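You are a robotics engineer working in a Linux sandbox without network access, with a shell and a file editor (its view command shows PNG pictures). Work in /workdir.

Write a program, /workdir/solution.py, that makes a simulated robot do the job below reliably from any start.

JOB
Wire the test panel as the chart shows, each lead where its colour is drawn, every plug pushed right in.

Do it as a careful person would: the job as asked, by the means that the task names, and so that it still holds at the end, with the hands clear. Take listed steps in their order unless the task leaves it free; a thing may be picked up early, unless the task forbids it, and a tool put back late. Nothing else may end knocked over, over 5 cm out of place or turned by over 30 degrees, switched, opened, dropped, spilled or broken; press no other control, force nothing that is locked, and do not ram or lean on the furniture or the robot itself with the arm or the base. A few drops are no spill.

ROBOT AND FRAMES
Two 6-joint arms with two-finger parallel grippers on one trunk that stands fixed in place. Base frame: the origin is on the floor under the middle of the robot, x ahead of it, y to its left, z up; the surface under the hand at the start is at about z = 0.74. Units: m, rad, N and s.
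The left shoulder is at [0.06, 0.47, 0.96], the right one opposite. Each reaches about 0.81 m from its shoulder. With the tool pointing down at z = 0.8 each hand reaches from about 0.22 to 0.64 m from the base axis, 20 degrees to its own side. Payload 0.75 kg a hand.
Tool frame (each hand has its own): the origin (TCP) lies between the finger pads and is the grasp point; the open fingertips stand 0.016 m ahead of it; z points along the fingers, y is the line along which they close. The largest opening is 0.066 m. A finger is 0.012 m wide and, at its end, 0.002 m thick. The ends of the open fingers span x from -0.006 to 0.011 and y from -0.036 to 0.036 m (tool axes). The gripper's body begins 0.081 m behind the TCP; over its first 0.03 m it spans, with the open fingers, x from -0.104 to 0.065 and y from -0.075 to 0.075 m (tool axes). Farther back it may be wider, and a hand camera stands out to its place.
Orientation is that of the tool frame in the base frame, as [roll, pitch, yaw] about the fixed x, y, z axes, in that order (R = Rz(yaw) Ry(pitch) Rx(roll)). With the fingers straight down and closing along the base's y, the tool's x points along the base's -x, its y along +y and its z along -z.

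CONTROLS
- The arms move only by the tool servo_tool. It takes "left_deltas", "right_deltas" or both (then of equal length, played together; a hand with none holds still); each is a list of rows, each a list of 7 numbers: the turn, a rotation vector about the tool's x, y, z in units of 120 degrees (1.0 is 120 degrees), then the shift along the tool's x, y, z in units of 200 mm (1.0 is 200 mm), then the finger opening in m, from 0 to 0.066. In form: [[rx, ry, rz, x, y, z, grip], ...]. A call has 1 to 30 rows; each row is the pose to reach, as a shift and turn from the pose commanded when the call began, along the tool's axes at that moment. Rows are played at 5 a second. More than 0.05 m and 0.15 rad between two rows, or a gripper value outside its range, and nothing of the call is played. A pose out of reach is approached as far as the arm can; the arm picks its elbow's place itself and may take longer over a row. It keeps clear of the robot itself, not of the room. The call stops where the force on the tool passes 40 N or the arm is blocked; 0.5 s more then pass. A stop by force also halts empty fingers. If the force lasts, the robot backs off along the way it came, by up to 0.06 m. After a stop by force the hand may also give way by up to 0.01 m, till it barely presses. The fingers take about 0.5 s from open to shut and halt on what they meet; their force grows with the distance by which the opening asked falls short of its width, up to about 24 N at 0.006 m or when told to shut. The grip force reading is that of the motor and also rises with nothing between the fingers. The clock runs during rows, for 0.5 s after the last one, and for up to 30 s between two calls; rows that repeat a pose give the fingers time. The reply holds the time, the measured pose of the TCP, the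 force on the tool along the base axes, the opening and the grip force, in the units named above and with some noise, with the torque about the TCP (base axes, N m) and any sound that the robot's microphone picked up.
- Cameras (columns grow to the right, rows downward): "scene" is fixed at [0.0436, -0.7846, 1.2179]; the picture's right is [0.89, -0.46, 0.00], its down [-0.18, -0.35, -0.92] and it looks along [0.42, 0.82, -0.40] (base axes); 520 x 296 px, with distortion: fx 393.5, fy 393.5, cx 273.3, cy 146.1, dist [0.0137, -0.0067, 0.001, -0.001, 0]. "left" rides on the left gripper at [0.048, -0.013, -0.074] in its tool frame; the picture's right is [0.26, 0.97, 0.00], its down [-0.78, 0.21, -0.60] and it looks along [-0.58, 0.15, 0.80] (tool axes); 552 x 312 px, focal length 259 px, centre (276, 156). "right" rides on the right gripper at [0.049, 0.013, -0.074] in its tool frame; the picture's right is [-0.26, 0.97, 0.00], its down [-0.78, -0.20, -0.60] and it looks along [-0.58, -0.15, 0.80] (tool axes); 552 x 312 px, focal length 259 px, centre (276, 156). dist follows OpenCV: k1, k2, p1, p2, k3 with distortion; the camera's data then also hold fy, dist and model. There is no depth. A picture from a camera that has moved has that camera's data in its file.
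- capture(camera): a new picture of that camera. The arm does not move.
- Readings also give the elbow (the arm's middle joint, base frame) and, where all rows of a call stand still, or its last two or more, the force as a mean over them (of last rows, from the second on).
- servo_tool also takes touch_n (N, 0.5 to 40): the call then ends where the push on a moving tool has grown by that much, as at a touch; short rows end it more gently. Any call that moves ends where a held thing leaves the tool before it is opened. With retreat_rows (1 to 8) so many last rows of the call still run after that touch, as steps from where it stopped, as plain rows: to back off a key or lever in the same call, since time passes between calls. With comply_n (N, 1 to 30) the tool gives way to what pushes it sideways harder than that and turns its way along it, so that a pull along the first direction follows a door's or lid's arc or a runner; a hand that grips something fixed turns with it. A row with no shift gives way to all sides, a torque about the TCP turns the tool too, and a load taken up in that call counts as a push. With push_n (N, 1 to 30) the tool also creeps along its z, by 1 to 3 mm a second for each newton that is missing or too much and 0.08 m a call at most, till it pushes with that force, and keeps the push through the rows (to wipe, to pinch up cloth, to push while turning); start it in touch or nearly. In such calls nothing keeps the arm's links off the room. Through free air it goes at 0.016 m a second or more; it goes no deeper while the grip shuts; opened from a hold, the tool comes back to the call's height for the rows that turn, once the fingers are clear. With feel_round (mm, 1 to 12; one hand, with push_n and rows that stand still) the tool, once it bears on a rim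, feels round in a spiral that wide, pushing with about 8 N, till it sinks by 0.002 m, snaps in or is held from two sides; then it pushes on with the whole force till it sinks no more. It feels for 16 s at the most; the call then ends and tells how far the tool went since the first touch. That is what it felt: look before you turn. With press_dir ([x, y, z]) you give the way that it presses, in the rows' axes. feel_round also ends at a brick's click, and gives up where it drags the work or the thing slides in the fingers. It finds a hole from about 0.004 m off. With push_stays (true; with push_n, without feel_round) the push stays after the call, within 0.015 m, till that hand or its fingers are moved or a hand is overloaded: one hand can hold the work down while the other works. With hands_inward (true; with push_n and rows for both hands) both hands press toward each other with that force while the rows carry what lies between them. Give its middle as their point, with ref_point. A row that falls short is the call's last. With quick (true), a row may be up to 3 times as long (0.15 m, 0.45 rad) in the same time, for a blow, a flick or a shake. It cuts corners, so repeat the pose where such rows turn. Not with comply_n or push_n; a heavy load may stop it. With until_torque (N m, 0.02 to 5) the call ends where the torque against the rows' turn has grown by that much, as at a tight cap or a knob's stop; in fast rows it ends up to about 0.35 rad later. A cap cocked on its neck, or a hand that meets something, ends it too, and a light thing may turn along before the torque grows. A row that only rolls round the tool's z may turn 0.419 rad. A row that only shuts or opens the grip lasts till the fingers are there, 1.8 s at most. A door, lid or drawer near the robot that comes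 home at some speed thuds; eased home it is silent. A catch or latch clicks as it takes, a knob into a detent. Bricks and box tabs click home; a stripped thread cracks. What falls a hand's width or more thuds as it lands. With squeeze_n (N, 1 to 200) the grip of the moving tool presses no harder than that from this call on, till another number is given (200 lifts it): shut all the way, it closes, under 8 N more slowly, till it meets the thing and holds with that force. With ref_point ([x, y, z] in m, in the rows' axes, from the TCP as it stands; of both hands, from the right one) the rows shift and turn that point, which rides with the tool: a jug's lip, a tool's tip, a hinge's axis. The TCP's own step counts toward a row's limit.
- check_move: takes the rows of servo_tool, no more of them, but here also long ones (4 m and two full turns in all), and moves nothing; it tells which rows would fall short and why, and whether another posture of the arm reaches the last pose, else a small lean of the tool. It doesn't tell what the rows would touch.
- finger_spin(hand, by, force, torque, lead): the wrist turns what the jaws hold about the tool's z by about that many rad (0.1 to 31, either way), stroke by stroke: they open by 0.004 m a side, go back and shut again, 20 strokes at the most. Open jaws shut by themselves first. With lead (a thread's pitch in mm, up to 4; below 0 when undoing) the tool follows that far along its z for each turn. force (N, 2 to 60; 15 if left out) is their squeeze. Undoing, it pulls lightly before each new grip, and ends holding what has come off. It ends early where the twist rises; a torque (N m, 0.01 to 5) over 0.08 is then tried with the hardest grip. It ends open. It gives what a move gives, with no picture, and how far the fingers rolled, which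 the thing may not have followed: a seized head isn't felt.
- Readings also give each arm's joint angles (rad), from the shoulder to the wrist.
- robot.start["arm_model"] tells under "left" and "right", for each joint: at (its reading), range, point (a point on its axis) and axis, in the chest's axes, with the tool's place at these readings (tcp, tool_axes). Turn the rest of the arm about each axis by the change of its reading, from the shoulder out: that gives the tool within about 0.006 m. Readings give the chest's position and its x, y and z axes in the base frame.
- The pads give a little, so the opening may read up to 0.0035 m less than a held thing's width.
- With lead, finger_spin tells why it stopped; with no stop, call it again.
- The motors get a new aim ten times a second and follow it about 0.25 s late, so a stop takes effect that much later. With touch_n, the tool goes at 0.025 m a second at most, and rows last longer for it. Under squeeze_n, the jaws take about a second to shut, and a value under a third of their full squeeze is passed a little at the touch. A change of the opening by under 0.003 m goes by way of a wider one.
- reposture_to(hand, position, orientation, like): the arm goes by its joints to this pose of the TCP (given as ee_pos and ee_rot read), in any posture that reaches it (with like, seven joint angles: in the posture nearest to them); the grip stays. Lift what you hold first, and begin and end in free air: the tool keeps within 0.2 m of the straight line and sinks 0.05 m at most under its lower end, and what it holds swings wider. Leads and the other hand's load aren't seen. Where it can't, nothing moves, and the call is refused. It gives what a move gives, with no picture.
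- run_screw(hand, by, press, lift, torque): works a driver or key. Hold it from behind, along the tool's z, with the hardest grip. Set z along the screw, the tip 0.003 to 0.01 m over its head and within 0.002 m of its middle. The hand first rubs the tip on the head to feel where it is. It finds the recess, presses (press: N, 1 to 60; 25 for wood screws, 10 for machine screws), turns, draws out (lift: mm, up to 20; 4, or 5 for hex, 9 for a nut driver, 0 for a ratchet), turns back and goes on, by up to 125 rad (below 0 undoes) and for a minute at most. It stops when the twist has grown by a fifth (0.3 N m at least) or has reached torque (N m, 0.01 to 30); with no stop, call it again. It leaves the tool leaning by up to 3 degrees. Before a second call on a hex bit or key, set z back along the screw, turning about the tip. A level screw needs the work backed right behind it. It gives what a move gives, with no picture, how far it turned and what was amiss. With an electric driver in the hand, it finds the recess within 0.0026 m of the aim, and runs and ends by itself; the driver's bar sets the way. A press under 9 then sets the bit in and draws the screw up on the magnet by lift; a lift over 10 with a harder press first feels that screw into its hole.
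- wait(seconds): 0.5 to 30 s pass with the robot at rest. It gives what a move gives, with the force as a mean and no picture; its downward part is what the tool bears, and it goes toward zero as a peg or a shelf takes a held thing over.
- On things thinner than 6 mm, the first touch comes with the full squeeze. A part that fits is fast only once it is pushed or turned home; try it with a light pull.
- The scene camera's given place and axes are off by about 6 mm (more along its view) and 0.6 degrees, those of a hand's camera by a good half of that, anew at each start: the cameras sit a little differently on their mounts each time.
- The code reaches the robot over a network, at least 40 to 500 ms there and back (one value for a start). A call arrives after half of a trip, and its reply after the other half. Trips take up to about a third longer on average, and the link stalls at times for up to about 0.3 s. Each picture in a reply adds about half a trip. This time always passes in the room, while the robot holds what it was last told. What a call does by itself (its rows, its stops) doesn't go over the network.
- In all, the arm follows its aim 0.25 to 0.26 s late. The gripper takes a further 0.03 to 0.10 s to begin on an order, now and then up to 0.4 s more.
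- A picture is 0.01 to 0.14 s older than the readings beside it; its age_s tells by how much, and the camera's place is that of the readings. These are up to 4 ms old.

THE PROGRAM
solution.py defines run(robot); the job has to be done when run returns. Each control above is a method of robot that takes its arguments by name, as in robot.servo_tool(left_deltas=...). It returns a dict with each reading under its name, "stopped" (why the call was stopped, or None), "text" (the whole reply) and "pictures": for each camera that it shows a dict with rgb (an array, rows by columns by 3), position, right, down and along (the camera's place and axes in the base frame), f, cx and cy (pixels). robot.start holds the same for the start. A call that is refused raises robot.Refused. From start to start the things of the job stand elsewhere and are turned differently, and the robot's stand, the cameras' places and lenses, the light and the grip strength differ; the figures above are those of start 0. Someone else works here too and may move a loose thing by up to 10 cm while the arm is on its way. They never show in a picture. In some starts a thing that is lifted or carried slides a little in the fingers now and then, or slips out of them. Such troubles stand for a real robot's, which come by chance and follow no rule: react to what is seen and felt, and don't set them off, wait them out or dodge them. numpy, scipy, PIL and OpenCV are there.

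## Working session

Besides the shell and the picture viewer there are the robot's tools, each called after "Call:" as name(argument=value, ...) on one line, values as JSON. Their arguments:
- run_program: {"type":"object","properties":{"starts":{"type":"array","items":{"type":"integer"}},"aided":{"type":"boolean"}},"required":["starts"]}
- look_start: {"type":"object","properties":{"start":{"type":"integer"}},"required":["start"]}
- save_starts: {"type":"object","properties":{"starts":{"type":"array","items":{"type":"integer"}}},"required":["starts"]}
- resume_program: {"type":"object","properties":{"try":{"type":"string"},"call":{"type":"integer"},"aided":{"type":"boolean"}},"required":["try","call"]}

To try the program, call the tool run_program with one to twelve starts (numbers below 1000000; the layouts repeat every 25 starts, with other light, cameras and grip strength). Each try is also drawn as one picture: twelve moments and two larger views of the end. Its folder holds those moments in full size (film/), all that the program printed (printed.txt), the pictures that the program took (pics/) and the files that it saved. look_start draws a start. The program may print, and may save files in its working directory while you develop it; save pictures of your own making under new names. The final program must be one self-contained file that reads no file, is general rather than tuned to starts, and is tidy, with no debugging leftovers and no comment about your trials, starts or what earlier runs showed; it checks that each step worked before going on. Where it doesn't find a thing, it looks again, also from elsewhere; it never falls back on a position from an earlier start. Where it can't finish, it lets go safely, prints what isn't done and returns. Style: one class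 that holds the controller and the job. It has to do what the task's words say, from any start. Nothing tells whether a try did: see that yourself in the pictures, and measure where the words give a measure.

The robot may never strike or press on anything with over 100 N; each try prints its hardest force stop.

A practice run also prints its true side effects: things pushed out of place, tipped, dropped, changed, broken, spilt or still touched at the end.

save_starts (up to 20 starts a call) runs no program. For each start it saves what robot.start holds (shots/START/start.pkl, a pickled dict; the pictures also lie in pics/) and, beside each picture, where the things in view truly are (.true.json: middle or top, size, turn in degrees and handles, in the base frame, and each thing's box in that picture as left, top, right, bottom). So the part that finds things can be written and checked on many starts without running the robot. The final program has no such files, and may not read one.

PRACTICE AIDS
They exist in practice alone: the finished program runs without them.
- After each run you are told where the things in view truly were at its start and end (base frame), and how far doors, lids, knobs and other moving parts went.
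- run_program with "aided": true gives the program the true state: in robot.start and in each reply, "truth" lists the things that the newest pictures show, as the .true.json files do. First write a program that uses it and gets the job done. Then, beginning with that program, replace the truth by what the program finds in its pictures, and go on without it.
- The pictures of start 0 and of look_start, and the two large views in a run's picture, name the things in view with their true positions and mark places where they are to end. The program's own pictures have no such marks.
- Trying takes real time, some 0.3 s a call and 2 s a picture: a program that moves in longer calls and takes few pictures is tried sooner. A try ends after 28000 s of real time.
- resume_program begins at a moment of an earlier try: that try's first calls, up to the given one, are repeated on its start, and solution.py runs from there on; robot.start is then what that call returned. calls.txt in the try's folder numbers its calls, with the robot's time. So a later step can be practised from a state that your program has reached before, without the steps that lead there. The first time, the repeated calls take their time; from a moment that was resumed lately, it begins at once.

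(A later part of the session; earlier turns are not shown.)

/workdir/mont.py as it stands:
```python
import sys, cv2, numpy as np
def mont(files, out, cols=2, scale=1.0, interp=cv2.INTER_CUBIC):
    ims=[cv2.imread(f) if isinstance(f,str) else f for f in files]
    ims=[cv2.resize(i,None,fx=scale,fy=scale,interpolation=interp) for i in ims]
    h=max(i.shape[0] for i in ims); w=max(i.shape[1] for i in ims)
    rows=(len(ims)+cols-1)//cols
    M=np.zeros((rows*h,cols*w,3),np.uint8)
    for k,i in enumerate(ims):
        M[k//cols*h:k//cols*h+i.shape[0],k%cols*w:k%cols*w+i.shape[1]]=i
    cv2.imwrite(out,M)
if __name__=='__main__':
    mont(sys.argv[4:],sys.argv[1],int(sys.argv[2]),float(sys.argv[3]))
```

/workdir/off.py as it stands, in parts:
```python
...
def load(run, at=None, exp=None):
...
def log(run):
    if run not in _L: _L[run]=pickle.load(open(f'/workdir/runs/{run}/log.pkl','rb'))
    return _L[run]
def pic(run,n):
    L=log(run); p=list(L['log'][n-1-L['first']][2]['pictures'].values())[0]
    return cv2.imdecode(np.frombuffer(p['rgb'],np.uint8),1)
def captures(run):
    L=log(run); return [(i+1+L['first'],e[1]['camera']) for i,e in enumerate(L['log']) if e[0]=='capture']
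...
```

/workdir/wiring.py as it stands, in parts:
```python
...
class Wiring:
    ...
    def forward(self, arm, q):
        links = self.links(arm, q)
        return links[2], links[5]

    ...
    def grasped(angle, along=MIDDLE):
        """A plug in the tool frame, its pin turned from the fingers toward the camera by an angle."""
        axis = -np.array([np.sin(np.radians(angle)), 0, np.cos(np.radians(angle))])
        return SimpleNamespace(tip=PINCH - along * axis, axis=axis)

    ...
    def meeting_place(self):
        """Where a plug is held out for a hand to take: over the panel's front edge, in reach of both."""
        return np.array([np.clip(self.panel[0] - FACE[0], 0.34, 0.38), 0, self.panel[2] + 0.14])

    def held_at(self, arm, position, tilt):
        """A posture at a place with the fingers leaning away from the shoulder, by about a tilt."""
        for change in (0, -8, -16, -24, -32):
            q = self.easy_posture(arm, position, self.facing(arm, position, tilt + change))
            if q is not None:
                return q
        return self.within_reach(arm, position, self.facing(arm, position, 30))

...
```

```bash
cd /workdir; sed -n 1484,1545p wiring.py; cat dev/job.py dev/harness.py mk.py; cat dev/lib1.py | head -60
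```

```text
    def meeting_place(self):
        """Where a plug is held out for a hand to take: over the panel's front edge, in reach of both."""
        return np.array([np.clip(self.panel[0] - FACE[0], 0.34, 0.38), 0, self.panel[2] + 0.14])

    def held_at(self, arm, position, tilt):
        """A posture at a place with the fingers leaning away from the shoulder, by about a tilt."""
        for change in (0, -8, -16, -24, -32):
            q = self.easy_posture(arm, position, self.facing(arm, position, tilt + change))
            if q is not None:
                return q
        return self.within_reach(arm, position, self.facing(arm, position, 30))

    def beside(self, arm):
        """A posture next to the meeting place."""
        return self.held_at(arm, self.meeting_place() + [0, 0.07 * arm.side, 0.03], 45)

    def come_level(self):
        """Brings hands that are one over the other side by side, keeping the lead slack and in front."""
        low, high = sorted(self.arms.values(), key=lambda arm: self.tool(arm)[0][2])
        (bottom, facing), (top, axes) = self.tool(low), self.tool(high)
        if top[2] < bottom[2] + 0.15:
            return
        back = unit([0, 0.3 * low.side, 0] - unit(facing[:, 2] * [1, 1, 0]))
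        tries = []
        for aside, drop in ((0.045, 0.045), (0.06, 0.05), (0.045, 0.03), (0.07, 0.06)):
            tries.append(self.route({
                high.name: [self.posture(high, top + [0, aside * high.side, -drop], axes), self.beside(high)],
                low.name: [self.within_reach(low, bottom + aside * back, facing), self.beside(low)]}))
        self.follow(max(tries, key=lambda paths: min(self.clearance(paths), 0.01)))

    def hang(self, arm):
        """Lifts a lead by one plug till the other hangs at the meeting place."""
        other, place = self.other(arm), self.meeting_place()
        position = place + [-0.02, -0.01 * arm.side, 0.245]
        top = self.held_at(arm, position, 55)
        top[5] = 0.6
        if other.held:
            self.come_level()
            self.travel({each.name: self.beside(each) for each in (arm, other)})
            self.follow(self.route({
                arm.name: [self.shifted(arm, arm.q, place[2] + 0.19), top],
                other.name: [self.shifted(other, other.q, 0), self.held_at(other, place + 0.015 * UP, 45)]}))
            self.let_go(other)
        else:
            if other.side * self.tool(other)[0][1] < 0.15:
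                self.park(other)
            here = self.tool(arm)[0]
            high = np.r_[min(here[0], 0.45), here[1], position[2]]
            turned = self.held_at(arm, high, 55)
            turned[5] = top[5]
            self.follow(self.route({arm.name: [self.shifted(arm, arm.q, self.panel[2] + ABOVE), turned, top]}))
        return SimpleNamespace(tip=place - MIDDLE * UP, middle=place, axis=UP)

    def hold_out(self, arm, lead):
        """Holds a plug by its pin where the other hand can best take it."""
        taker, place = self.other(arm), self.meeting_place()
        anchor = self.on_panel(SOCKETS[next(n for n in lead.sockets if n in self.seated)]) + (PLUG - PIN) * UP
        way = np.linalg.norm((place - anchor)[:2])
        place = place + (anchor - place) * [1, 1, 0] * max(1 - 0.13 / way, 0)
        options = []
        for tilt, swivel in product((45, 60, 75, 90), (-40, -20, 0, 20, 40, 60)):
            axes = self.facing(arm, place, tilt, swivel)
LEADS = 9; MAXT = 3
def experiment(d):
    if d.panel is None:
        d.survey(); d.read_chart(); d.take_stock(); d.leads.sort(key=d.order)
        d.note('PLACES', [(l.sockets, None if l.place is None else l.place.round(3).tolist()) for l in d.leads]); d.mark('stock')
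    try:
        for lead in [l for l in d.leads if not all(n in d.seated for n in l.sockets)][:LEADS]:
            d.connect(lead); d.snap('scene'); d.save()
        for a in d.arms.values(): d.park(a)
    finally:
        print('SEATED', sorted(d.seated), 'troubles', getattr(d, 'troubles', 0))

# ---- development harness
import pickle, time, base64, zlib, traceback, copy
np.set_printoptions(precision=4, suppress=True, linewidth=220)
def _fmt(w):
    if isinstance(w, (float, np.floating)): return '%.4g' % w
    if isinstance(w, np.ndarray) and w.dtype.kind == 'f': return '[' + ' '.join('%.4g' % round(v, 4 if np.abs(w).max() < 1.5 else 1) for v in w.ravel()) + ']'
    return str(w)
class Abort(Exception): pass
class Dev(Wiring):
    def __init__(s, robot):
        s.log = []; s.meta = {}; s.ncall = 0; s.t0 = time.time(); s.states = {}
        if 'left' in robot.start['pictures'] and 'right' in robot.start['pictures'] and 'arm_model' in robot.start: super().__init__(robot)
        else: s.robot, s.reply = robot, robot.start
    quiet = False
    def note(s, *w, **k):
        if s.quiet or (w and isinstance(w[0], str) and w[0] in globals().get('MUTE', ())): return
        line = ' '.join(['%4d %5.0f %5.0f' % (s.ncall, s.reply['t'], time.time()-s.t0)] + [_fmt(x) for x in w])
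        if getattr(s.robot, 'offline', False) is True: print(line)
        else:
            with open('notes.txt', 'a') as f: print(line, file=f)
        if w and isinstance(w[0], str) and w[0] == 'TROUBLE':
            s.troubles = getattr(s, 'troubles', 0) + 1
            if globals().get('MAXT'):
                s.snap('scene', 'left', 'right')
                if s.troubles >= MAXT: raise Abort()
    def call(s, name, **a):
        s.ncall += 1
        try:
            r = super().call(name, **a)
        except s.robot.Refused as e:
            s.log.append((name, a, e.args)); s.note('REFUSED', name, e); raise
        c = dict(r); c['pictures'] = {k: {**p, 'rgb': cv2.imencode('.png', np.ascontiguousarray(p['rgb'][..., ::-1]))[1].tobytes()} for k, p in r.get('pictures', {}).items()}
        s.log.append((name, a, c))
        x = [l for l in r['text'].split('\n')[1:] if not any(k in l for k in ('_ee_', '_ft_', '_torque', '_width', 'gripper_force', 'joint angles', 'elbow', 'chest', 'joints allow', 'mean force', 'stops so far', 'truth'))]
        if x: s.note('REPLY', ' | '.join(x)[:260])
        return r
    def look(s, arm, *a, **k):
        v = super().look(arm, *a, **k)
        s.meta[s.ncall] = {k: copy.deepcopy(x) for k, x in vars(v).items() if k not in ('rgb', 'grey', 'smooth', 'fingers', 'misfit')}; v.number = s.ncall
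        return v
    def state(s):
        return {k: v for k, v in vars(s).items() if k not in ('robot', 'log', 'meta', 'states', 't0') and not callable(v)}
    def mark(s, name=None):
        s.states[s.ncall] = zlib.compress(pickle.dumps({**s.state(), 'reply': {**s.reply, 'pictures': {}}})); s.note('MARK', name)
    def load(s, blob):
        vars(s).update(pickle.loads(zlib.decompress(base64.b64decode(blob))))
        s.troubles = 0
        if not hasattr(s, 'random'): s.random = np.random.default_rng(0)
        for a in s.arms.values():
            if not hasattr(a, 'lead'): a.lead = LEAD.copy(); a.lead_spread = np.diag(LEAD_SPREAD**2)
    def save(s):
        if getattr(s.robot, 'offline', False) is not True:
            pickle.dump(dict(start=s.robot.start, log=s.log, states=s.states, meta=s.meta, first=s.ncall-len(s.log), blob=globals().get('BLOB')), open('log.pkl', 'wb'))
    def where(s, arm, tag=''):
        p, R = s.tool(arm); s.note(tag, arm.name, 'tool', p, 'z', R[:, 2], 'q', arm.q.round(2), 'F', s.reply[arm.name+'_ft_force'], 'w', s.reply[arm.name+'_width'])
    def snap(s, *cams):
        for c in cams: s.call('capture', camera=c)
def run(robot):
    d = Dev(robot)
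    if globals().get('BLOB'): d.load(BLOB)
    try:
        experiment(d)
    except Abort: print('aborted')
    finally:
        d.save()

cv2.setNumThreads(1)
"""mk.py experiment [run call]: builds solution.py for development"""
import sys, pickle, base64
s=open('wiring.py').read()+open('dev/harness.py').read()+open('dev/lib1.py').read()+open(f'dev/{sys.argv[1]}.py').read()
if len(sys.argv)>2:
    d=pickle.load(open(f'runs/{sys.argv[2]}/log.pkl','rb')); print(sorted(d['states']))
    s+='\nBLOB = %r\n'%base64.b64encode(d['states'][int(sys.argv[3])]).decode()
open('solution.py','w').write(s)

cv2.setNumThreads(1)
def truth_held(d, arm):
    """true centre (mm, from the nearest socket's seated centre), yaw, tilt of the plug nearest the tool"""
    r = next((e[2] for e in d.log[::-1] if e[0] == 'capture'), {})
    th = r.get('truth') or []
    th = th.get('things', th) if isinstance(th, dict) else th
    p = d.tool(arm)[0]
    pl = [t for t in th if t['name'].endswith('plug')]
    if not pl: return None
    t = min(pl, key=lambda t: np.linalg.norm(np.array(t['centre']) - p))
    return t['centre'], t.get('yaw'), t.get('tilt')
def tell(d, arm, k, tag=''):
    v = d.look(arm); local = d.hand_view(v)
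    old = arm.held; d.quiet = True
    try: d.check_hold(arm, v, 6)
    except Trouble as t: d.quiet = False; d.note(t)
    d.quiet = False
    h = arm.held; arm.held = old
    p, R = d.tool(arm); s = d.on_panel(SOCKETS[k])
    d.note(tag, 'tip', (1000*(p+R@h.tip-s)).round(1), 'mid', (1000*(p+R@(h.tip+MIDDLE*h.axis)-s)).round(1), 'in hand', (1000*h.tip).round(1), round(d.angle_of(h), 1), 'F' if v.fixed else 'nofix', d.reply[arm.name+'_ft_force'], truth_held(d, arm))
    return h
def hover(d, arm, k, az, heights=(0.012, 0.004, 0.003, 0.003)):
    for height in heights:
        d.line(arm, *d.over(arm, k, az, height), speed=0.08)
        miss = d.sight_tip(arm, k)
        if height < 0.01 and np.linalg.norm(miss[:2]) < 0.0012: break
def stereo(d, arm, k, tag=''):
    other = next(a for a in d.arms.values() if a is not arm)
    v = d.look(arm); w = d.look(other); p, R = d.tool(arm); s = d.on_panel(SOCKETS[k])
    fit = d.fit_plug([v, w], p + R@arm.held.tip, R@arm.held.axis, np.diag([0.003]*3+[0.1]*3)**2)
    fit = d.fit_plug([v, w], fit.tip, fit.axis, np.diag([0.003]*3+[0.1]*3)**2)
    h = SimpleNamespace(tip=R.T@(fit.tip-p), axis=R.T@fit.axis)
    d.note(tag, 'ST tip', (1000*(fit.tip-s)).round(1), 'lean', np.degrees(fit.axis[:2]).round(1), 'in hand', (1000*h.tip).round(1), round(d.angle_of(h), 1), fit.support.round(2), int(v.fixed), int(w.fixed), d.reply[arm.name+'_ft_force'], truth_held(d, arm))
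    return h
def regrip(d, arm, k, az, angle=45):
    d.set_grip(arm, CLEAR); arm.held = d.grasped(angle)
    for _ in range(2):
        d.line(arm, *d.over(arm, k, az, -PIN-0.0007), speed=0.05); d.look(arm)
    d.set_grip(arm, 0.0); arm.held = stereo(d, arm, k, 'regrip')
def pull(d, arm):
    d.line(arm, d.tool(arm)[0] + 0.032*UP, speed=0.04)
def est(d, arm, k, s=0.0):
    p, R = d.tool(arm); return (1000*(p+R@(arm.held.tip+s*arm.held.axis)-d.on_panel(SOCKETS[k]))).round(1)
def feel(d, arm, share, push, radius):
    J = d.jacobian(arm, arm.q, PINCH)[:3]; way = unit(J @ (SOFTNESS*-J[2])); way = unit(share*way - (1-share)*UP)
    r = d.call('servo_tool', **{arm.name+'_deltas': [[0.0]*7]*2}, push_n=push, press_dir=[float(v) for v in arm.command[1].T@way], feel_round=radius)
    if not r['stopped']:
        up = [float(v) for v in arm.command[1].T@UP*0.02/0.2]
        r = d.call('servo_tool', **{arm.name+'_deltas': [[0.0]*3+up+[0.0]]}, touch_n=0.5)
    arm.command = d.reading(arm)
def probe(d, arm, poses):
    p0, R0 = arm.command
    rows = [[float(v) for v in np.r_[turn_of(R0.T @ r) / np.radians(120), R0.T @ (p - p0) / 0.2, arm.grip]] for p, r in poses]
    d.ncall += 1
    try: r = d.robot.check_move(**{arm.name + '_deltas': rows})
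    except d.robot.Refused as e: d.log.append(('check_move', {}, e.args)); return 'REFUSED %s' % e
    d.log.append(('check_move', {'poses': poses}, {**r, 'pictures': {}}))
    return r['text']
def truths(d, colour):
```

```bash
cd /workdir; cat dev/e37.py off.py lg.py tr.py ed.py; du -sh runs; df -h . | tail -1
```

```text
MAXT = 3; MUTE = ('fix', 'stock', 'glance', 'few', 'hover')
def experiment(d):
    d.survey(); d.read_chart()
    lead = next(l for l in d.leads if l.sockets == (5, 12)); lead.place = d.stations()[0]
    dip = d.dip; state = {'n': 0}
    def trials(arm, number, azimuth, offset):
        state['n'] += 1
        if number in state: return dip(arm, number, azimuth, offset)
        state[number] = 1
        k = 0
        for push, radius in ((1.5, 0.003), (3, 0.003)):
            for a in range(4):
                k += 1; ang = 2.4 * k + number
                off = 0.002 * np.array([np.cos(ang), np.sin(ang), 0])
                first = dip(arm, number, azimuth, off)
                second = first or d.rub(arm, number, azimuth, off, push, radius)
                tip = d.tip_from(arm, number); old = arm.held
                d.line(arm, d.tool(arm)[0] + (0.008 - tip[2]) * UP, speed=0.05, push=0)
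                d.line(arm, *d.over(arm.held, number, azimuth, 0.012), speed=0.06, push=0)
                d.quiet = True; d.measure_hold(arm); d.quiet = False
                d.note('TRIAL', push, 1000 * off[:2], first, second, 1000 * tip, 'shift', 1000 * (arm.held.tip - old.tip), d.angle_of(arm.held) - d.angle_of(old))
        return dip(arm, number, azimuth, offset)
    d.dip = trials
    try: d.connect(lead); d.snap('scene')
    finally: print('SEATED', sorted(d.seated), 'troubles', getattr(d, 'troubles', 0))
"""offline replay of a logged try with the present code"""
import pickle, sys, numpy as np, cv2, base64
class Done(Exception): pass
class Replay:
    offline=True
    class Refused(Exception): pass
    def __init__(s, run, at=None):
        s.d=pickle.load(open(f'/workdir/runs/{run}/log.pkl','rb')); s.start=s.d['start']; s.i=0 if at is None else at-s.d['first']
    def get(s,i):
        r=dict(s.d['log'][i][2]); r['pictures']={k:{**p,'rgb':cv2.imdecode(np.frombuffer(p['rgb'],np.uint8),1)[...,::-1]} for k,p in r['pictures'].items()}; return r
    def __getattr__(s,name):
        def f(**a):
            if s.i>=len(s.d['log']): raise Done('end')
            n,b,r=s.d['log'][s.i]
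            if n!=name: raise Done(f'diverged at {s.i+s.d["first"]+1}: {name} vs {n}')
            s.i+=1
            if isinstance(r,tuple): raise s.Refused(*r)
            return s.get(s.i-1)
        return f
def load(run, at=None, exp=None):
    G={}; exec(compile(open('/workdir/wiring.py').read(),'wiring.py','exec'),G); exec(compile(open('/workdir/dev/harness.py').read(),'dev/harness.py','exec'),G)
    exec(compile(open('/workdir/dev/lib1.py').read(),'dev/lib1.py','exec'),G)
    if exp: exec(compile(open(f'/workdir/dev/{exp}.py').read(),f'dev/{exp}.py','exec'),G)
    r=Replay(run,at); d=G['Dev'](r)
    if at is not None and at in r.d['states']:
        d.load(base64.b64encode(r.d['states'][at]))
        j=r.i-1
        while j>=0 and (r.d['log'][j][0]=='capture' or isinstance(r.d['log'][j][2],tuple)): j-=1
        if j>=0: d.reply=r.get(j)
    elif r.d['blob']: d.load(r.d['blob'])
    return d,G

from types import SimpleNamespace
from mont import mont
_L={}
def log(run):
    if run not in _L: _L[run]=pickle.load(open(f'/workdir/runs/{run}/log.pkl','rb'))
    return _L[run]
def pic(run,n):
    L=log(run); p=list(L['log'][n-1-L['first']][2]['pictures'].values())[0]
    return cv2.imdecode(np.frombuffer(p['rgb'],np.uint8),1)
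def captures(run):
    L=log(run); return [(i+1+L['first'],e[1]['camera']) for i,e in enumerate(L['log']) if e[0]=='capture']
def view(run,n,d=None):
    v=SimpleNamespace(**log(run)['meta'][n]); v.rgb=np.ascontiguousarray(pic(run,n)[...,::-1],dtype=np.float32); v.grey=v.rgb.mean(2); v.smooth=cv2.GaussianBlur(v.rgb,(0,0),0.7); v.number=n; v.misfit=None
    if d: v.fingers=d.finger_mask(v).astype(np.float32)
    return v
def show(run,ns,cols=3,scale=1.0,out='/workdir/v/a.png'):
    ims=[]
    for n in ns:
        im=pic(run,n).copy(); cv2.putText(im,str(n),(4,16),0,0.55,(0,255,255),2); ims.append(im)
    mont(ims,out,cols,scale)
def draw_plug(d,v,p,half=None,scale=4,gamma=1.0):
    uv,n,w=d.outline(v,p.tip,p.axis); c=d.project(v,p.tip+0.026*p.axis)
    half=half or int(0.034*v.f/np.linalg.norm(p.tip-v.position))
    M=np.array([[scale,0,(half-c[0])*scale],[0,scale,(half-c[1])*scale]]); s=2*half*scale
    im=cv2.warpAffine((255*(v.rgb[...,::-1]/255)**gamma).astype(np.uint8),M,(s,s),flags=cv2.INTER_CUBIC)
    for q,k in zip(uv,w): cv2.circle(im,tuple(np.round(M@np.r_[q,1]).astype(int).tolist()),2,(255,0,255) if k>0 else (0,255,255),-1)
    cv2.circle(im,tuple(np.round(M@np.r_[d.project(v,p.tip),1]).astype(int).tolist()),2,(0,0,255),-1)
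    return im
if __name__=='__main__':
    run=sys.argv[1]
    if len(sys.argv)==2: print(captures(run))
    else:
        ns=[]
        for a in sys.argv[4:]:
            if '-' in a:
                lo,hi=map(int,a.split('-')); ns+=[n for n,c in captures(run) if lo<=n<=hi]
            else: ns.append(int(a))
        show(run,ns,int(sys.argv[2]),float(sys.argv[3]))
"""lg.py RUN [from to] [all]: the log, shortened"""
import sys,re
run=sys.argv[1]; lo=int(sys.argv[2]) if len(sys.argv)>2 else 0; hi=int(sys.argv[3]) if len(sys.argv)>3 else 10**9
skip=sys.argv[4].split(',') if len(sys.argv)>4 else ['fix','stock','glance']
import os
f=f'/workdir/runs/{run}/notes.txt'
for l in open(f if os.path.exists(f) else f'/workdir/runs/{run}/printed.txt'):
    w=l.split()
    if len(w)>3 and w[0].isdigit():
        if not lo<=int(w[0])<=hi or w[3] in skip: continue
        l=re.sub(r'( \| )?stops so far: \d+, the hardest at \d+ N','',l)
        if l.split()[3:]==['REPLY']: continue
        l=l.replace('out of reach, approached as far as the arm can','SHORT')
        l=' '.join(w[:1]+l.split()[3:])
    print(l.rstrip()[:190])
"""tr.py RUN colour from to: true plug centres at the captures"""
import off, sys, numpy as np
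L=off.log(sys.argv[1])
for n in range(int(sys.argv[3]),min(int(sys.argv[4]),len(L['log'])+L['first'])+1):
    e=L['log'][n-1-L['first']]
    if e[0]=='capture': print(n,e[1]['camera'],[(x.get('centre'), x.get('tilt')) for x in (e[2].get('truth') or []) if sys.argv[2]+' test plug' in str(x)])
class Ed:
    def __init__(s): s.s=open('/workdir/wiring.py').read()
    def rep(s,a,b,n=1):
        assert s.s.count(a)==n,(s.s.count(a),a); s.s=s.s.replace(a,b)
    def between(s,a,b,new):
        assert s.s.count(a)==1,(s.s.count(a),a)
        i=s.s.index(a); j=len(s.s) if b is None else s.s.index(b,i+1); s.s=s.s[:i]+new+s.s[j:]
    def method(s,name,new):
        import re
        m=re.search(r'^(    @staticmethod\n)?    def %s\('%name,s.s,re.M); assert m,name
        n=re.search(r'(?<=\n)(    (@staticmethod|def |# ---)|\S)',s.s[m.end():])
        j=m.end()+n.start() if n else len(s.s)
        s.s=s.s[:m.start()]+(new.strip('\n')+'\n\n' if new.strip() else '')+s.s[j:]
    def save(s): compile(s.s,'w','exec'); open('/workdir/wiring.py','w').write(s.s.rstrip('\n')+'\n')
971M	runs
/dev/vda        252G  2.5G   79G   3% /
```

```bash
cd /workdir; python lg.py 037_start16 25 75; python off.py 037_start16 3 1.0 30-43 && echo ok
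```

```text
25 calibrated [0.4914 0.0136 0.7934 -0.0113] 0.2835 1.468
29 share {5: 'right', 12: 'left'} {('left', 5): inf, ('left', 12): 0.7, ('right', 5): 0.4, ('right', 12): 0.4}
33 found [([0.365, 0.072, 0.758], [-0.05, -1.0, 0.07], [0.75, 0.93]), ([0.326, 0.073, 0.756], [-0.23, -0.81, 0.54], [0.93, 0.64]), ([0.369, 0.08, 0.745], [-0.02, -1.0, -0.0], [0.32, 0.97])]
33 pick (5, 12) left 0.2547 45 [0.0601 0.2106 -0.9757]
35 plug [0.3255 0.0736 0.7552] [-0.0695 -0.8555 0.5132] [0.4422] 0.8375 [-0.502 0.8315 -1.161] miss [-4.6 -0.6 42.6]
37 plug [0.3258 0.0733 0.754] [-0.0396 -0.8639 0.5021] [0.4371] 0.848 [0.3054 -0.2861 -1.254] miss [-1.3 0.2 14.8]
39 plug [0.326 0.0725 0.7527] [-0.0479 -0.8477 0.5283] [0.3518] 0.8236 [0.1812 -0.7946 -1.245] miss [-2.9 -0.1 0.8]
40 width 0.0111
42 hold left [31.6 0.5 17.8] 73.93 [0.7291] was [20 -0 36.5] 44.49 [0.2761] 15.22
42 MARK (5, 12)
45 in air []
47 in air [([0.422, -0.016, 0.917], [0.19, -0.06, 0.98], [0.91, 0.91])]
47 air grasp right 0.9707 38 0.3714 [0.4873 0.3004 -0.8199] 0.03198
49 plug [0.4216 -0.0156 0.9178] [0.0764 -0.0647 0.995] [0.6542] 0.8804 [-0.7617 -0.0333 0.6428] miss [-0.6 -1.3 43.9]
51 plug [0.4209 -0.0156 0.9186] [0.1364 -0.0583 0.9889] [0.6658] 0.9046 [-0.6721 -0.0082 0.7608] miss [2.4 -1.1 14.6]
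53 plug [0.4208 -0.0156 0.9183] [0.0744 -0.06 0.9954] [0.7138] 0.9418 [-0.0769 0.0035 -0.2803] miss [1.239 -1.377 0.3449]
54 width 0.0109
55 hold right [21.9 0.4 37.1] 31.67 [0.5958] was [22.9 -0 32.8] 37.92 [0.2888] 8.512
55 MARK (5, 12)
63 in air []
65 in air []
67 in air [([0.341, 0.029, 0.948], [0.17, -0.17, 0.97], [0.13, 0.91, 0.88])]
67 air grasp left 1.025 49 -0.3714 [0.6235 0.4123 -0.6642] 0.0289
69 plug [0.3439 0.02 0.944] [0.1233 -0.2361 0.9639] [0.2922] 0.5974 [2.9 -9.2 -4.4] miss [4.3 -5.5 41.7]
71 plug [0.3535 0.0261 0.94] [0.0884 -0.1227 0.9885] [0.6675] 0.9073 [9.6 6.1 -4] miss [-4.6 0.9 25.8]
73 plug [0.3533 0.0257 0.9401] [0.0946 -0.1127 0.9891] [0.6464] 0.8663 [-0.227 -0.3895 0.0695] miss [-1.4 0 -3.2]
75 plug [0.3516 0.024 0.9412] [0.0812 -0.1254 0.9888] [0.6767] 0.8709 [-1.7 -1.7 1.2] miss [-0.2 -0.2 -4.5]
ok
```

View /workdir/v/a.png

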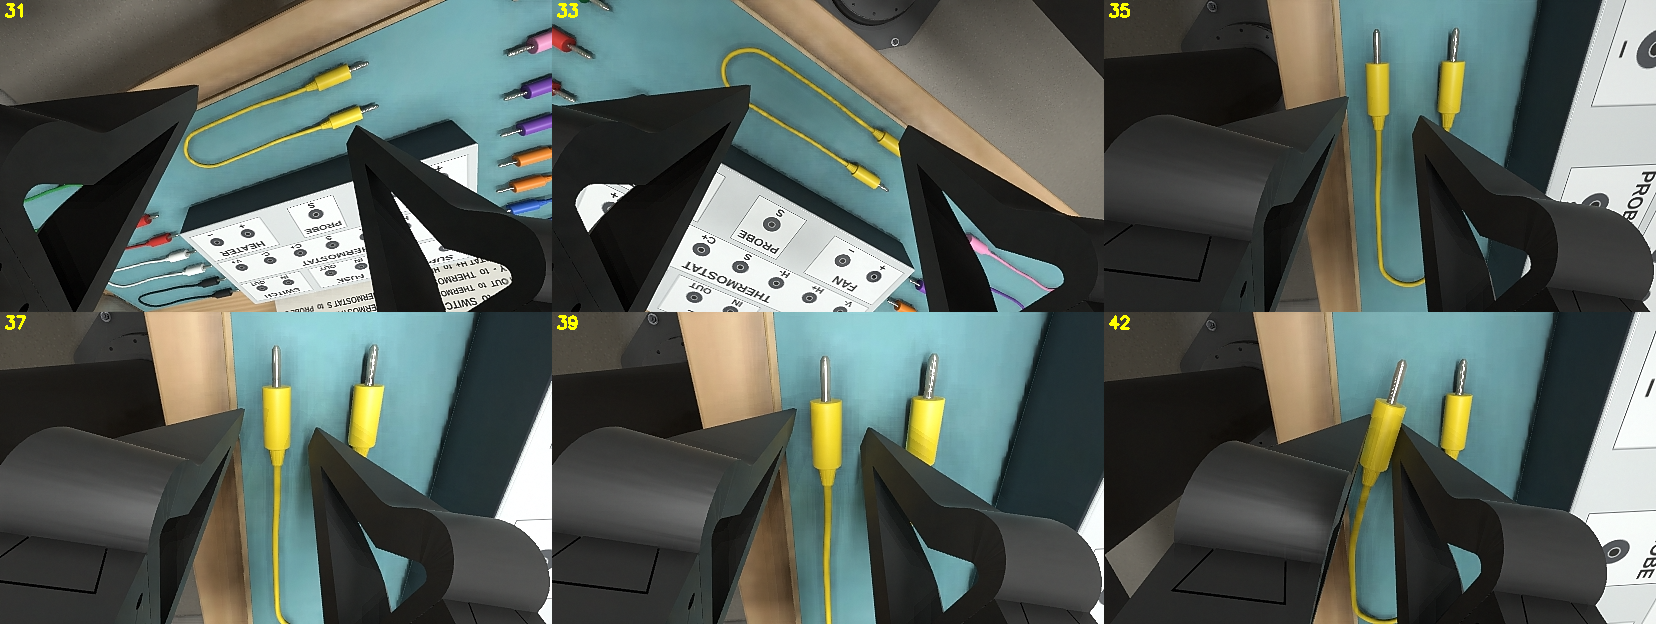

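```bash
cd /workdir; for r in 0 3 8 21; do python lg.py 037_start$r 25 75 fix,stock,glance,plug,flat,width,found | head -14; done; python - <<'E'
import off
for r in (0,3,8,21): print(r, [c for c in off.captures(f'037_start{r}') if 36<c[0]<80])
E
```

```text
25 calibrated [0.4425 -0.0268 0.7927 0.0158] 0.2286 1.523
29 share {5: 'right', 12: 'right'} {('left', 5): inf, ('left', 12): inf, ('right', 5): 0.4, ('right', 12): 0.4}
34 pick (5, 12) right 0.681 52 [0.0273 0.4535 -0.8908]
43 hold right [27.8 0.1 22.1] 63.65 [0.5491] was [27.2 -0 25.4] 62.95 [0.4446] 3.678
43 MARK (5, 12)
46 in air []
48 in air [([0.393, -0.001, 0.933], [0.06, -0.04, 1.0], [0.94, 0.94])]
48 air grasp left 0.2716 85 0 [0.9701 0.1989 -0.1391] 0.1197
56 MARK (5, 12)
56 insert 5 right 50
59 hold right [27.7 0.1 22.6] 65.75 [0.4563] was [27.8 0.1 22.1] 63.65 [0.4213] 1.338
62 hold right [27.7 0.1 22.7] 65.91 [0.4841] was [27.7 0.1 22.6] 65.75 [0.4841] 0.3868
62 stereo [27.1 0.1 23.9] 64.11 [0.4326 0.3062] moved [-0.552 -0.0298 1.34]
65 dip [0.3 2.6 0.3] [-7.9, -5.0, 12.6]
25 calibrated [0.4882 -0.0246 0.7944 0.0133] 0.2457 1.656
29 share {5: 'right', 12: 'right'} {('left', 5): inf, ('left', 12): inf, ('right', 5): 0.4, ('right', 12): 0.4}
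34 pick (5, 12) right 0.5796 45 [0.0322 0.5835 -0.8114]
43 hold right [24.3 0.1 24.8] 56.39 [0.5996] was [24.4 -0 28.7] 54.13 [0.502] 5.98
43 MARK (5, 12)
47 in air []
49 in air [([0.412, -0.007, 0.936], [0.06, -0.03, 1.0], [0.82, 0.81])]
49 air grasp left 0.2721 85 0 [0.9701 0.1984 -0.1397] 0.1197
59 MARK (5, 12)
59 insert 5 right 55
62 hold right [24.2 -0.1 25.2] 57.41 [0.5194] was [24.3 0.1 24.8] 56.39 [0.5194] 0.6294
65 hold right [24.1 -0.1 25.6] 57.42 [0.549] was [24.2 -0.1 25.2] 57.41 [0.549] 0.3897
65 stereo [23.4 -0.2 26.5] 55.28 [0.5108 0.3228] moved [-0.7626 -0.1411 1.285]
74 dip [0.5 1.7 -1.3] [-6.4, -4.3, 8.5]
25 calibrated [0.4906 -0.0781 0.791 -0.0003] 0.1951 1.317
29 share {5: 'right', 12: 'right'} {('left', 5): inf, ('left', 12): inf, ('right', 5): 0.4, ('right', 12): 0.4}
34 pick (5, 12) right 0.6007 45 [-0.0025 0.7078 -0.7064]
43 hold right [20.5 -0.2 30.8] 46.25 [0.5499] was [20.8 -0 32.2] 44.9 [0.5499] 3.408
43 MARK (5, 12)
47 in air []
49 in air [([0.417, -0.018, 0.916], [-0.03, -0.05, 1.0], [0.83, 0.85])]
49 air grasp left 0.2594 85 0 [0.9793 0.1964 -0.0494] 0.1254
57 MARK (5, 12)
57 insert 5 right 60
60 hold right [21.1 0 29.5] 45.99 [0.5178] was [20.5 -0.2 30.8] 46.25 [0.4324] 1.047
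63 hold right [21 -0.1 29.4] 45.54 [0.5947] was [21.1 0 29.5] 45.99 [0.5947] 0.389
63 stereo [20.3 -0.3 30.6] 44.74 [0.5099 0.3571] moved [-0.745 -0.3425 1.112]
67 dip [0.8 2.3 0] [-9.1, -4.6, 10.5]
25 calibrated [0.4878 0.0652 0.7935 -0.0107] 0.2633 2.252
29 share {5: 'left', 12: 'right'} {('left', 5): 0.6, ('left', 12): 0.7, ('right', 5): 0.3, ('right', 12): 0.3}
33 pick (5, 12) left 0.3525 52 [0.0043 0.6307 -0.7761]
42 hold left [25.9 0.3 30.8] 51.5 [0.5941] was [26 -0 32.2] 52.21 [0.5941] 2.43
42 MARK (5, 12)
46 in air []
48 in air [([0.408, -0.014, 0.926], [0.22, -0.09, 0.97], [0.75, 0.9])]
48 air grasp right 1.133 44 0.3714 [0.5641 0.217 -0.7967] 0.03356
56 hold right [19.7 0.4 38.4] 30.45 [0.4582] was [21.6 -0 33.7] 38.24 [0.3196] 8.5
56 MARK (5, 12)
56 insert 5 left -25
59 hold left [27.1 -0.1 28.9] 55.23 [0.5973] was [25.9 0.3 30.8] 51.5 [0.5251] 2.032
62 hold left [27.2 -0.1 28.8] 55.2 [0.5821] was [27.1 -0.1 28.9] 55.23 [0.5821] 0.1255
62 hold right [19.3 0.2 39] 30.23 [0.5239] was [19.7 0.4 38.4] 30.45 [0.5239] 0.5087
0 [(38, 'right'), (40, 'right'), (43, 'right'), (46, 'left'), (48, 'left'), (50, 'left'), (52, 'left'), (54, 'left'), (56, 'left'), (59, 'right'), (61, 'right'), (62, 'left'), (70, 'right'), (71, 'left'), (77, 'right'), (78, 'left')]
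3 [(38, 'right'), (40, 'right'), (43, 'right'), (47, 'left'), (49, 'left'), (51, 'left'), (53, 'left'), (55, 'left'), (57, 'left'), (59, 'left'), (62, 'right'), (64, 'right'), (65, 'left'), (79, 'right')]
8 [(38, 'right'), (40, 'right'), (43, 'right'), (47, 'left'), (49, 'left'), (51, 'left'), (53, 'left'), (55, 'left'), (57, 'left'), (60, 'right'), (62, 'right'), (63, 'left'), (72, 'right'), (73, 'left'), (79, 'right')]
21 [(37, 'left'), (39, 'left'), (42, 'left'), (46, 'right'), (48, 'right'), (50, 'right'), (52, 'right'), (54, 'right'), (56, 'right'), (59, 'left'), (61, 'left'), (62, 'right'), (71, 'left'), (72, 'right')]
```

```bash
cd /workdir; python - <<'E'
import off,cv2
from mont import mont
ims=[]
for r,ns in ((0,(43,48,59,62)),(3,(43,49,62,65)),(8,(43,49,60,63)),(21,(42,48,59,62))):
    for n in ns:
        im=off.pic(f'037_start{r}',n).copy(); cv2.putText(im,f'{r}:{n}',(4,16),0,0.55,(0,255,255),2); ims.append(im)
mont(ims,'v/a.png',4,0.85)
E
```

```text
(no output)
```

View /workdir/v/a.png

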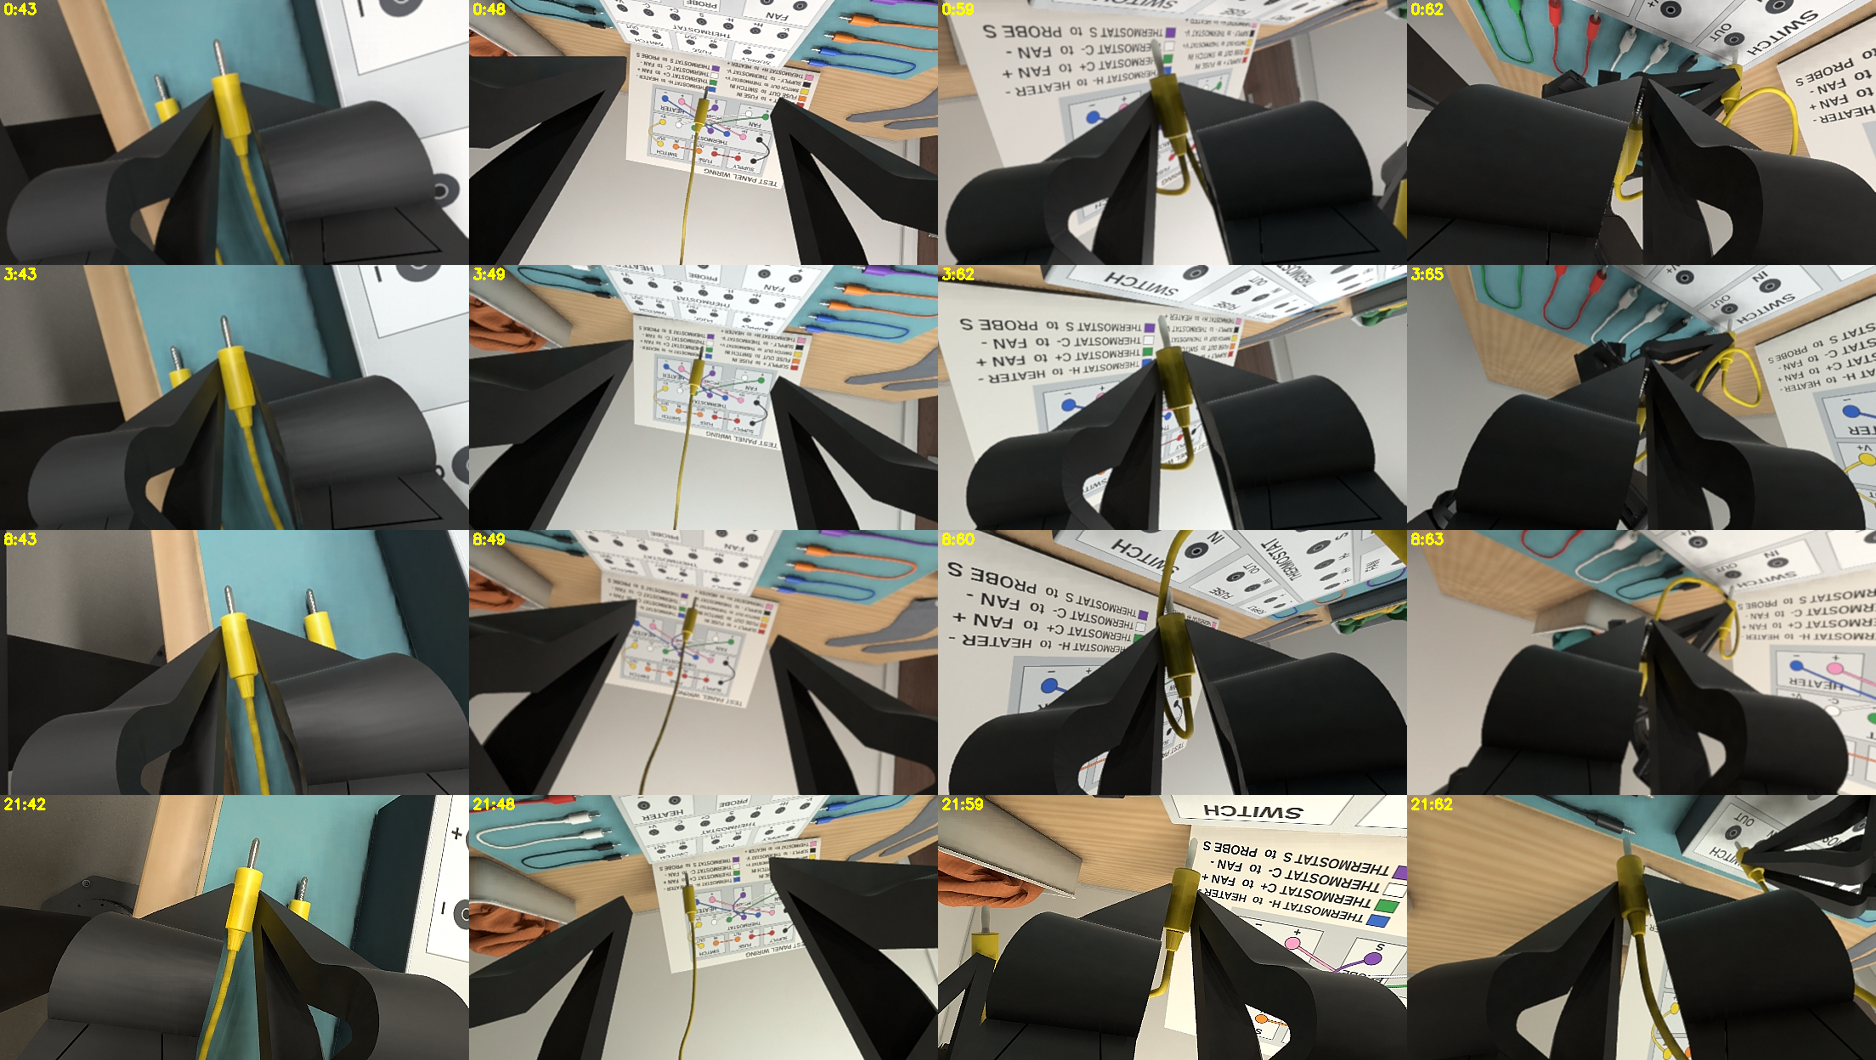

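```bash
cd /workdir; cat > t.py <<'E'
import off, numpy as np
d,G=off.load('037_start8',43)
for h,arm in d.arms.items():
    place=d.meeting_place(); pos=place+[-0.02,-0.01*arm.side,0.245]
    top=d.held_at(arm,pos,55); print(h,arm.side,top.round(2))
    for q5 in (-0.6,0,0.6,1.4):
        top[5]=q5; p,R=d.forward(arm,top); print(q5,p.round(3),'lump',-R[:,0].round(2),'y',R[:,1].round(2),'z',R[:,2].round(2), 'rear', (R@d.grasped(45).axis).round(2))
for r in (0,3,8,21,2):
    L=off.log(f'037_start{r}')
    for n in range(40,60):
        e=L['log'][n-1]
        if e[0]=='servo_tool': print(r,n,[np.round(e[2][h+'_joint angles'],1)[[0,1,3,4,5,6]].tolist() for h in ('left','right')], np.round(e[2]['left_ee_pos'],2), np.round(e[2]['right_ee_pos'],2)) if r in (8,) else None
E
python t.py
```

```text
left 1.0 [ 1.01  0.15  1.27  0.01  0.76 -0.02]
-0.6 [ 0.36  -0.008  1.176] lump [-0.22 -0.7   0.68] y [0.88 0.17 0.45] z [ 0.43 -0.7  -0.58] rear [-0.45 -0.    0.89]
0 [ 0.36  -0.008  1.176] lump [ 0.32 -0.48  0.82] y [ 0.85  0.53 -0.01] z [ 0.43 -0.7  -0.58] rear [-0.08  0.15  0.99]
0.6 [ 0.36  -0.008  1.176] lump [ 0.74 -0.1   0.67] y [ 0.52  0.71 -0.47] z [ 0.43 -0.7  -0.58] rear [0.22 0.42 0.88]
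1.4 [ 0.36  -0.008  1.176] lump [0.89 0.44 0.12] y [-0.17  0.57 -0.81] z [ 0.43 -0.7  -0.58] rear [0.33 0.8  0.5 ]
right -1.0 [ 1.01  0.15  1.27 -0.02  0.78 -0.07]
-0.6 [0.36  0.007 1.175] lump [-0.23  0.72  0.66] y [-0.87  0.15 -0.47] z [ 0.44  0.68 -0.59] rear [-0.47  0.02  0.88]
0 [0.36  0.007 1.175] lump [0.3  0.5  0.81] y [-0.85  0.53 -0.02] z [ 0.44  0.68 -0.59] rear [-0.1  -0.13  0.99]
0.6 [0.36  0.007 1.175] lump [0.73 0.12 0.68] y [-0.53  0.72  0.44] z [ 0.44  0.68 -0.59] rear [ 0.2  -0.4   0.89]
1.4 [0.36  0.007 1.175] lump [ 0.89 -0.44  0.15] y [0.15 0.59 0.8 ] z [ 0.44  0.68 -0.59] rear [ 0.32 -0.79  0.52]
8 41 [[0.4, -0.3, 2.1, 0.0, 1.4, 0.3], [0.8, 0.7, 1.9, 1.7, 0.5, 0.8]] [0.29 0.38 1.  ] [ 0.32 -0.02  0.77]
8 42 [[0.4, -0.3, 2.1, 0.0, 1.4, 0.3], [0.8, 0.6, 1.9, 1.6, 0.5, 0.9]] [0.29 0.38 1.  ] [ 0.32 -0.03  0.79]
8 44 [[0.4, -0.3, 2.1, 0.0, 1.4, 0.3], [0.9, 0.1, 1.7, 0.5, 0.7, 1.3]] [0.29 0.38 1.  ] [ 0.32 -0.03  1.03]
8 45 [[0.4, -0.3, 2.1, 0.0, 1.4, 0.3], [1.0, 0.2, 1.3, -0.0, 0.8, 0.6]] [0.29 0.38 1.  ] [0.36 0.01 1.17]
8 46 [[1.4, 0.7, 1.1, -0.8, 1.5, 1.7], [1.0, 0.2, 1.3, -0.0, 0.8, 0.6]] [ 0.28 -0.02  0.97] [0.36 0.01 1.17]
8 48 [[1.4, 0.4, 1.5, -0.8, 1.1, 1.6], [1.0, 0.2, 1.3, -0.0, 0.8, 0.6]] [0.28 0.01 0.97] [0.36 0.01 1.17]
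8 50 [[1.4, 1.0, 1.1, -1.5, 1.6, 2.0], [1.0, 0.2, 1.3, -0.0, 0.8, 0.6]] [ 0.37 -0.02  0.9 ] [0.36 0.01 1.17]
8 52 [[1.3, 1.1, 1.1, -1.5, 1.5, 2.0], [1.0, 0.2, 1.3, -0.0, 0.8, 0.6]] [ 0.4  -0.02  0.89] [0.36 0.01 1.17]
8 54 [[1.3, 1.1, 1.0, -1.5, 1.5, 2.0], [1.0, 0.2, 1.3, -0.0, 0.8, 0.6]] [ 0.41 -0.01  0.89] [0.36 0.01 1.17]
8 56 [[1.3, 1.1, 1.0, -1.6, 1.5, 2.0], [1.0, 0.2, 1.3, -0.0, 0.8, 0.6]] [ 0.41 -0.02  0.9 ] [0.36 0.01 1.17]
8 58 [[0.9, 0.2, 1.9, 0.0, 0.3, -0.0], [0.9, 0.2, 1.9, -0.0, 0.3, -0.1]] [0.38 0.07 0.96] [ 0.38 -0.07  0.96]
8 59 [[1.0, 0.9, 0.9, 0.0, 0.5, -0.1], [0.3, 0.5, 1.7, 1.2, 0.6, -1.7]] [ 0.43 -0.15  0.9 ] [ 0.54 -0.2   0.86]
```

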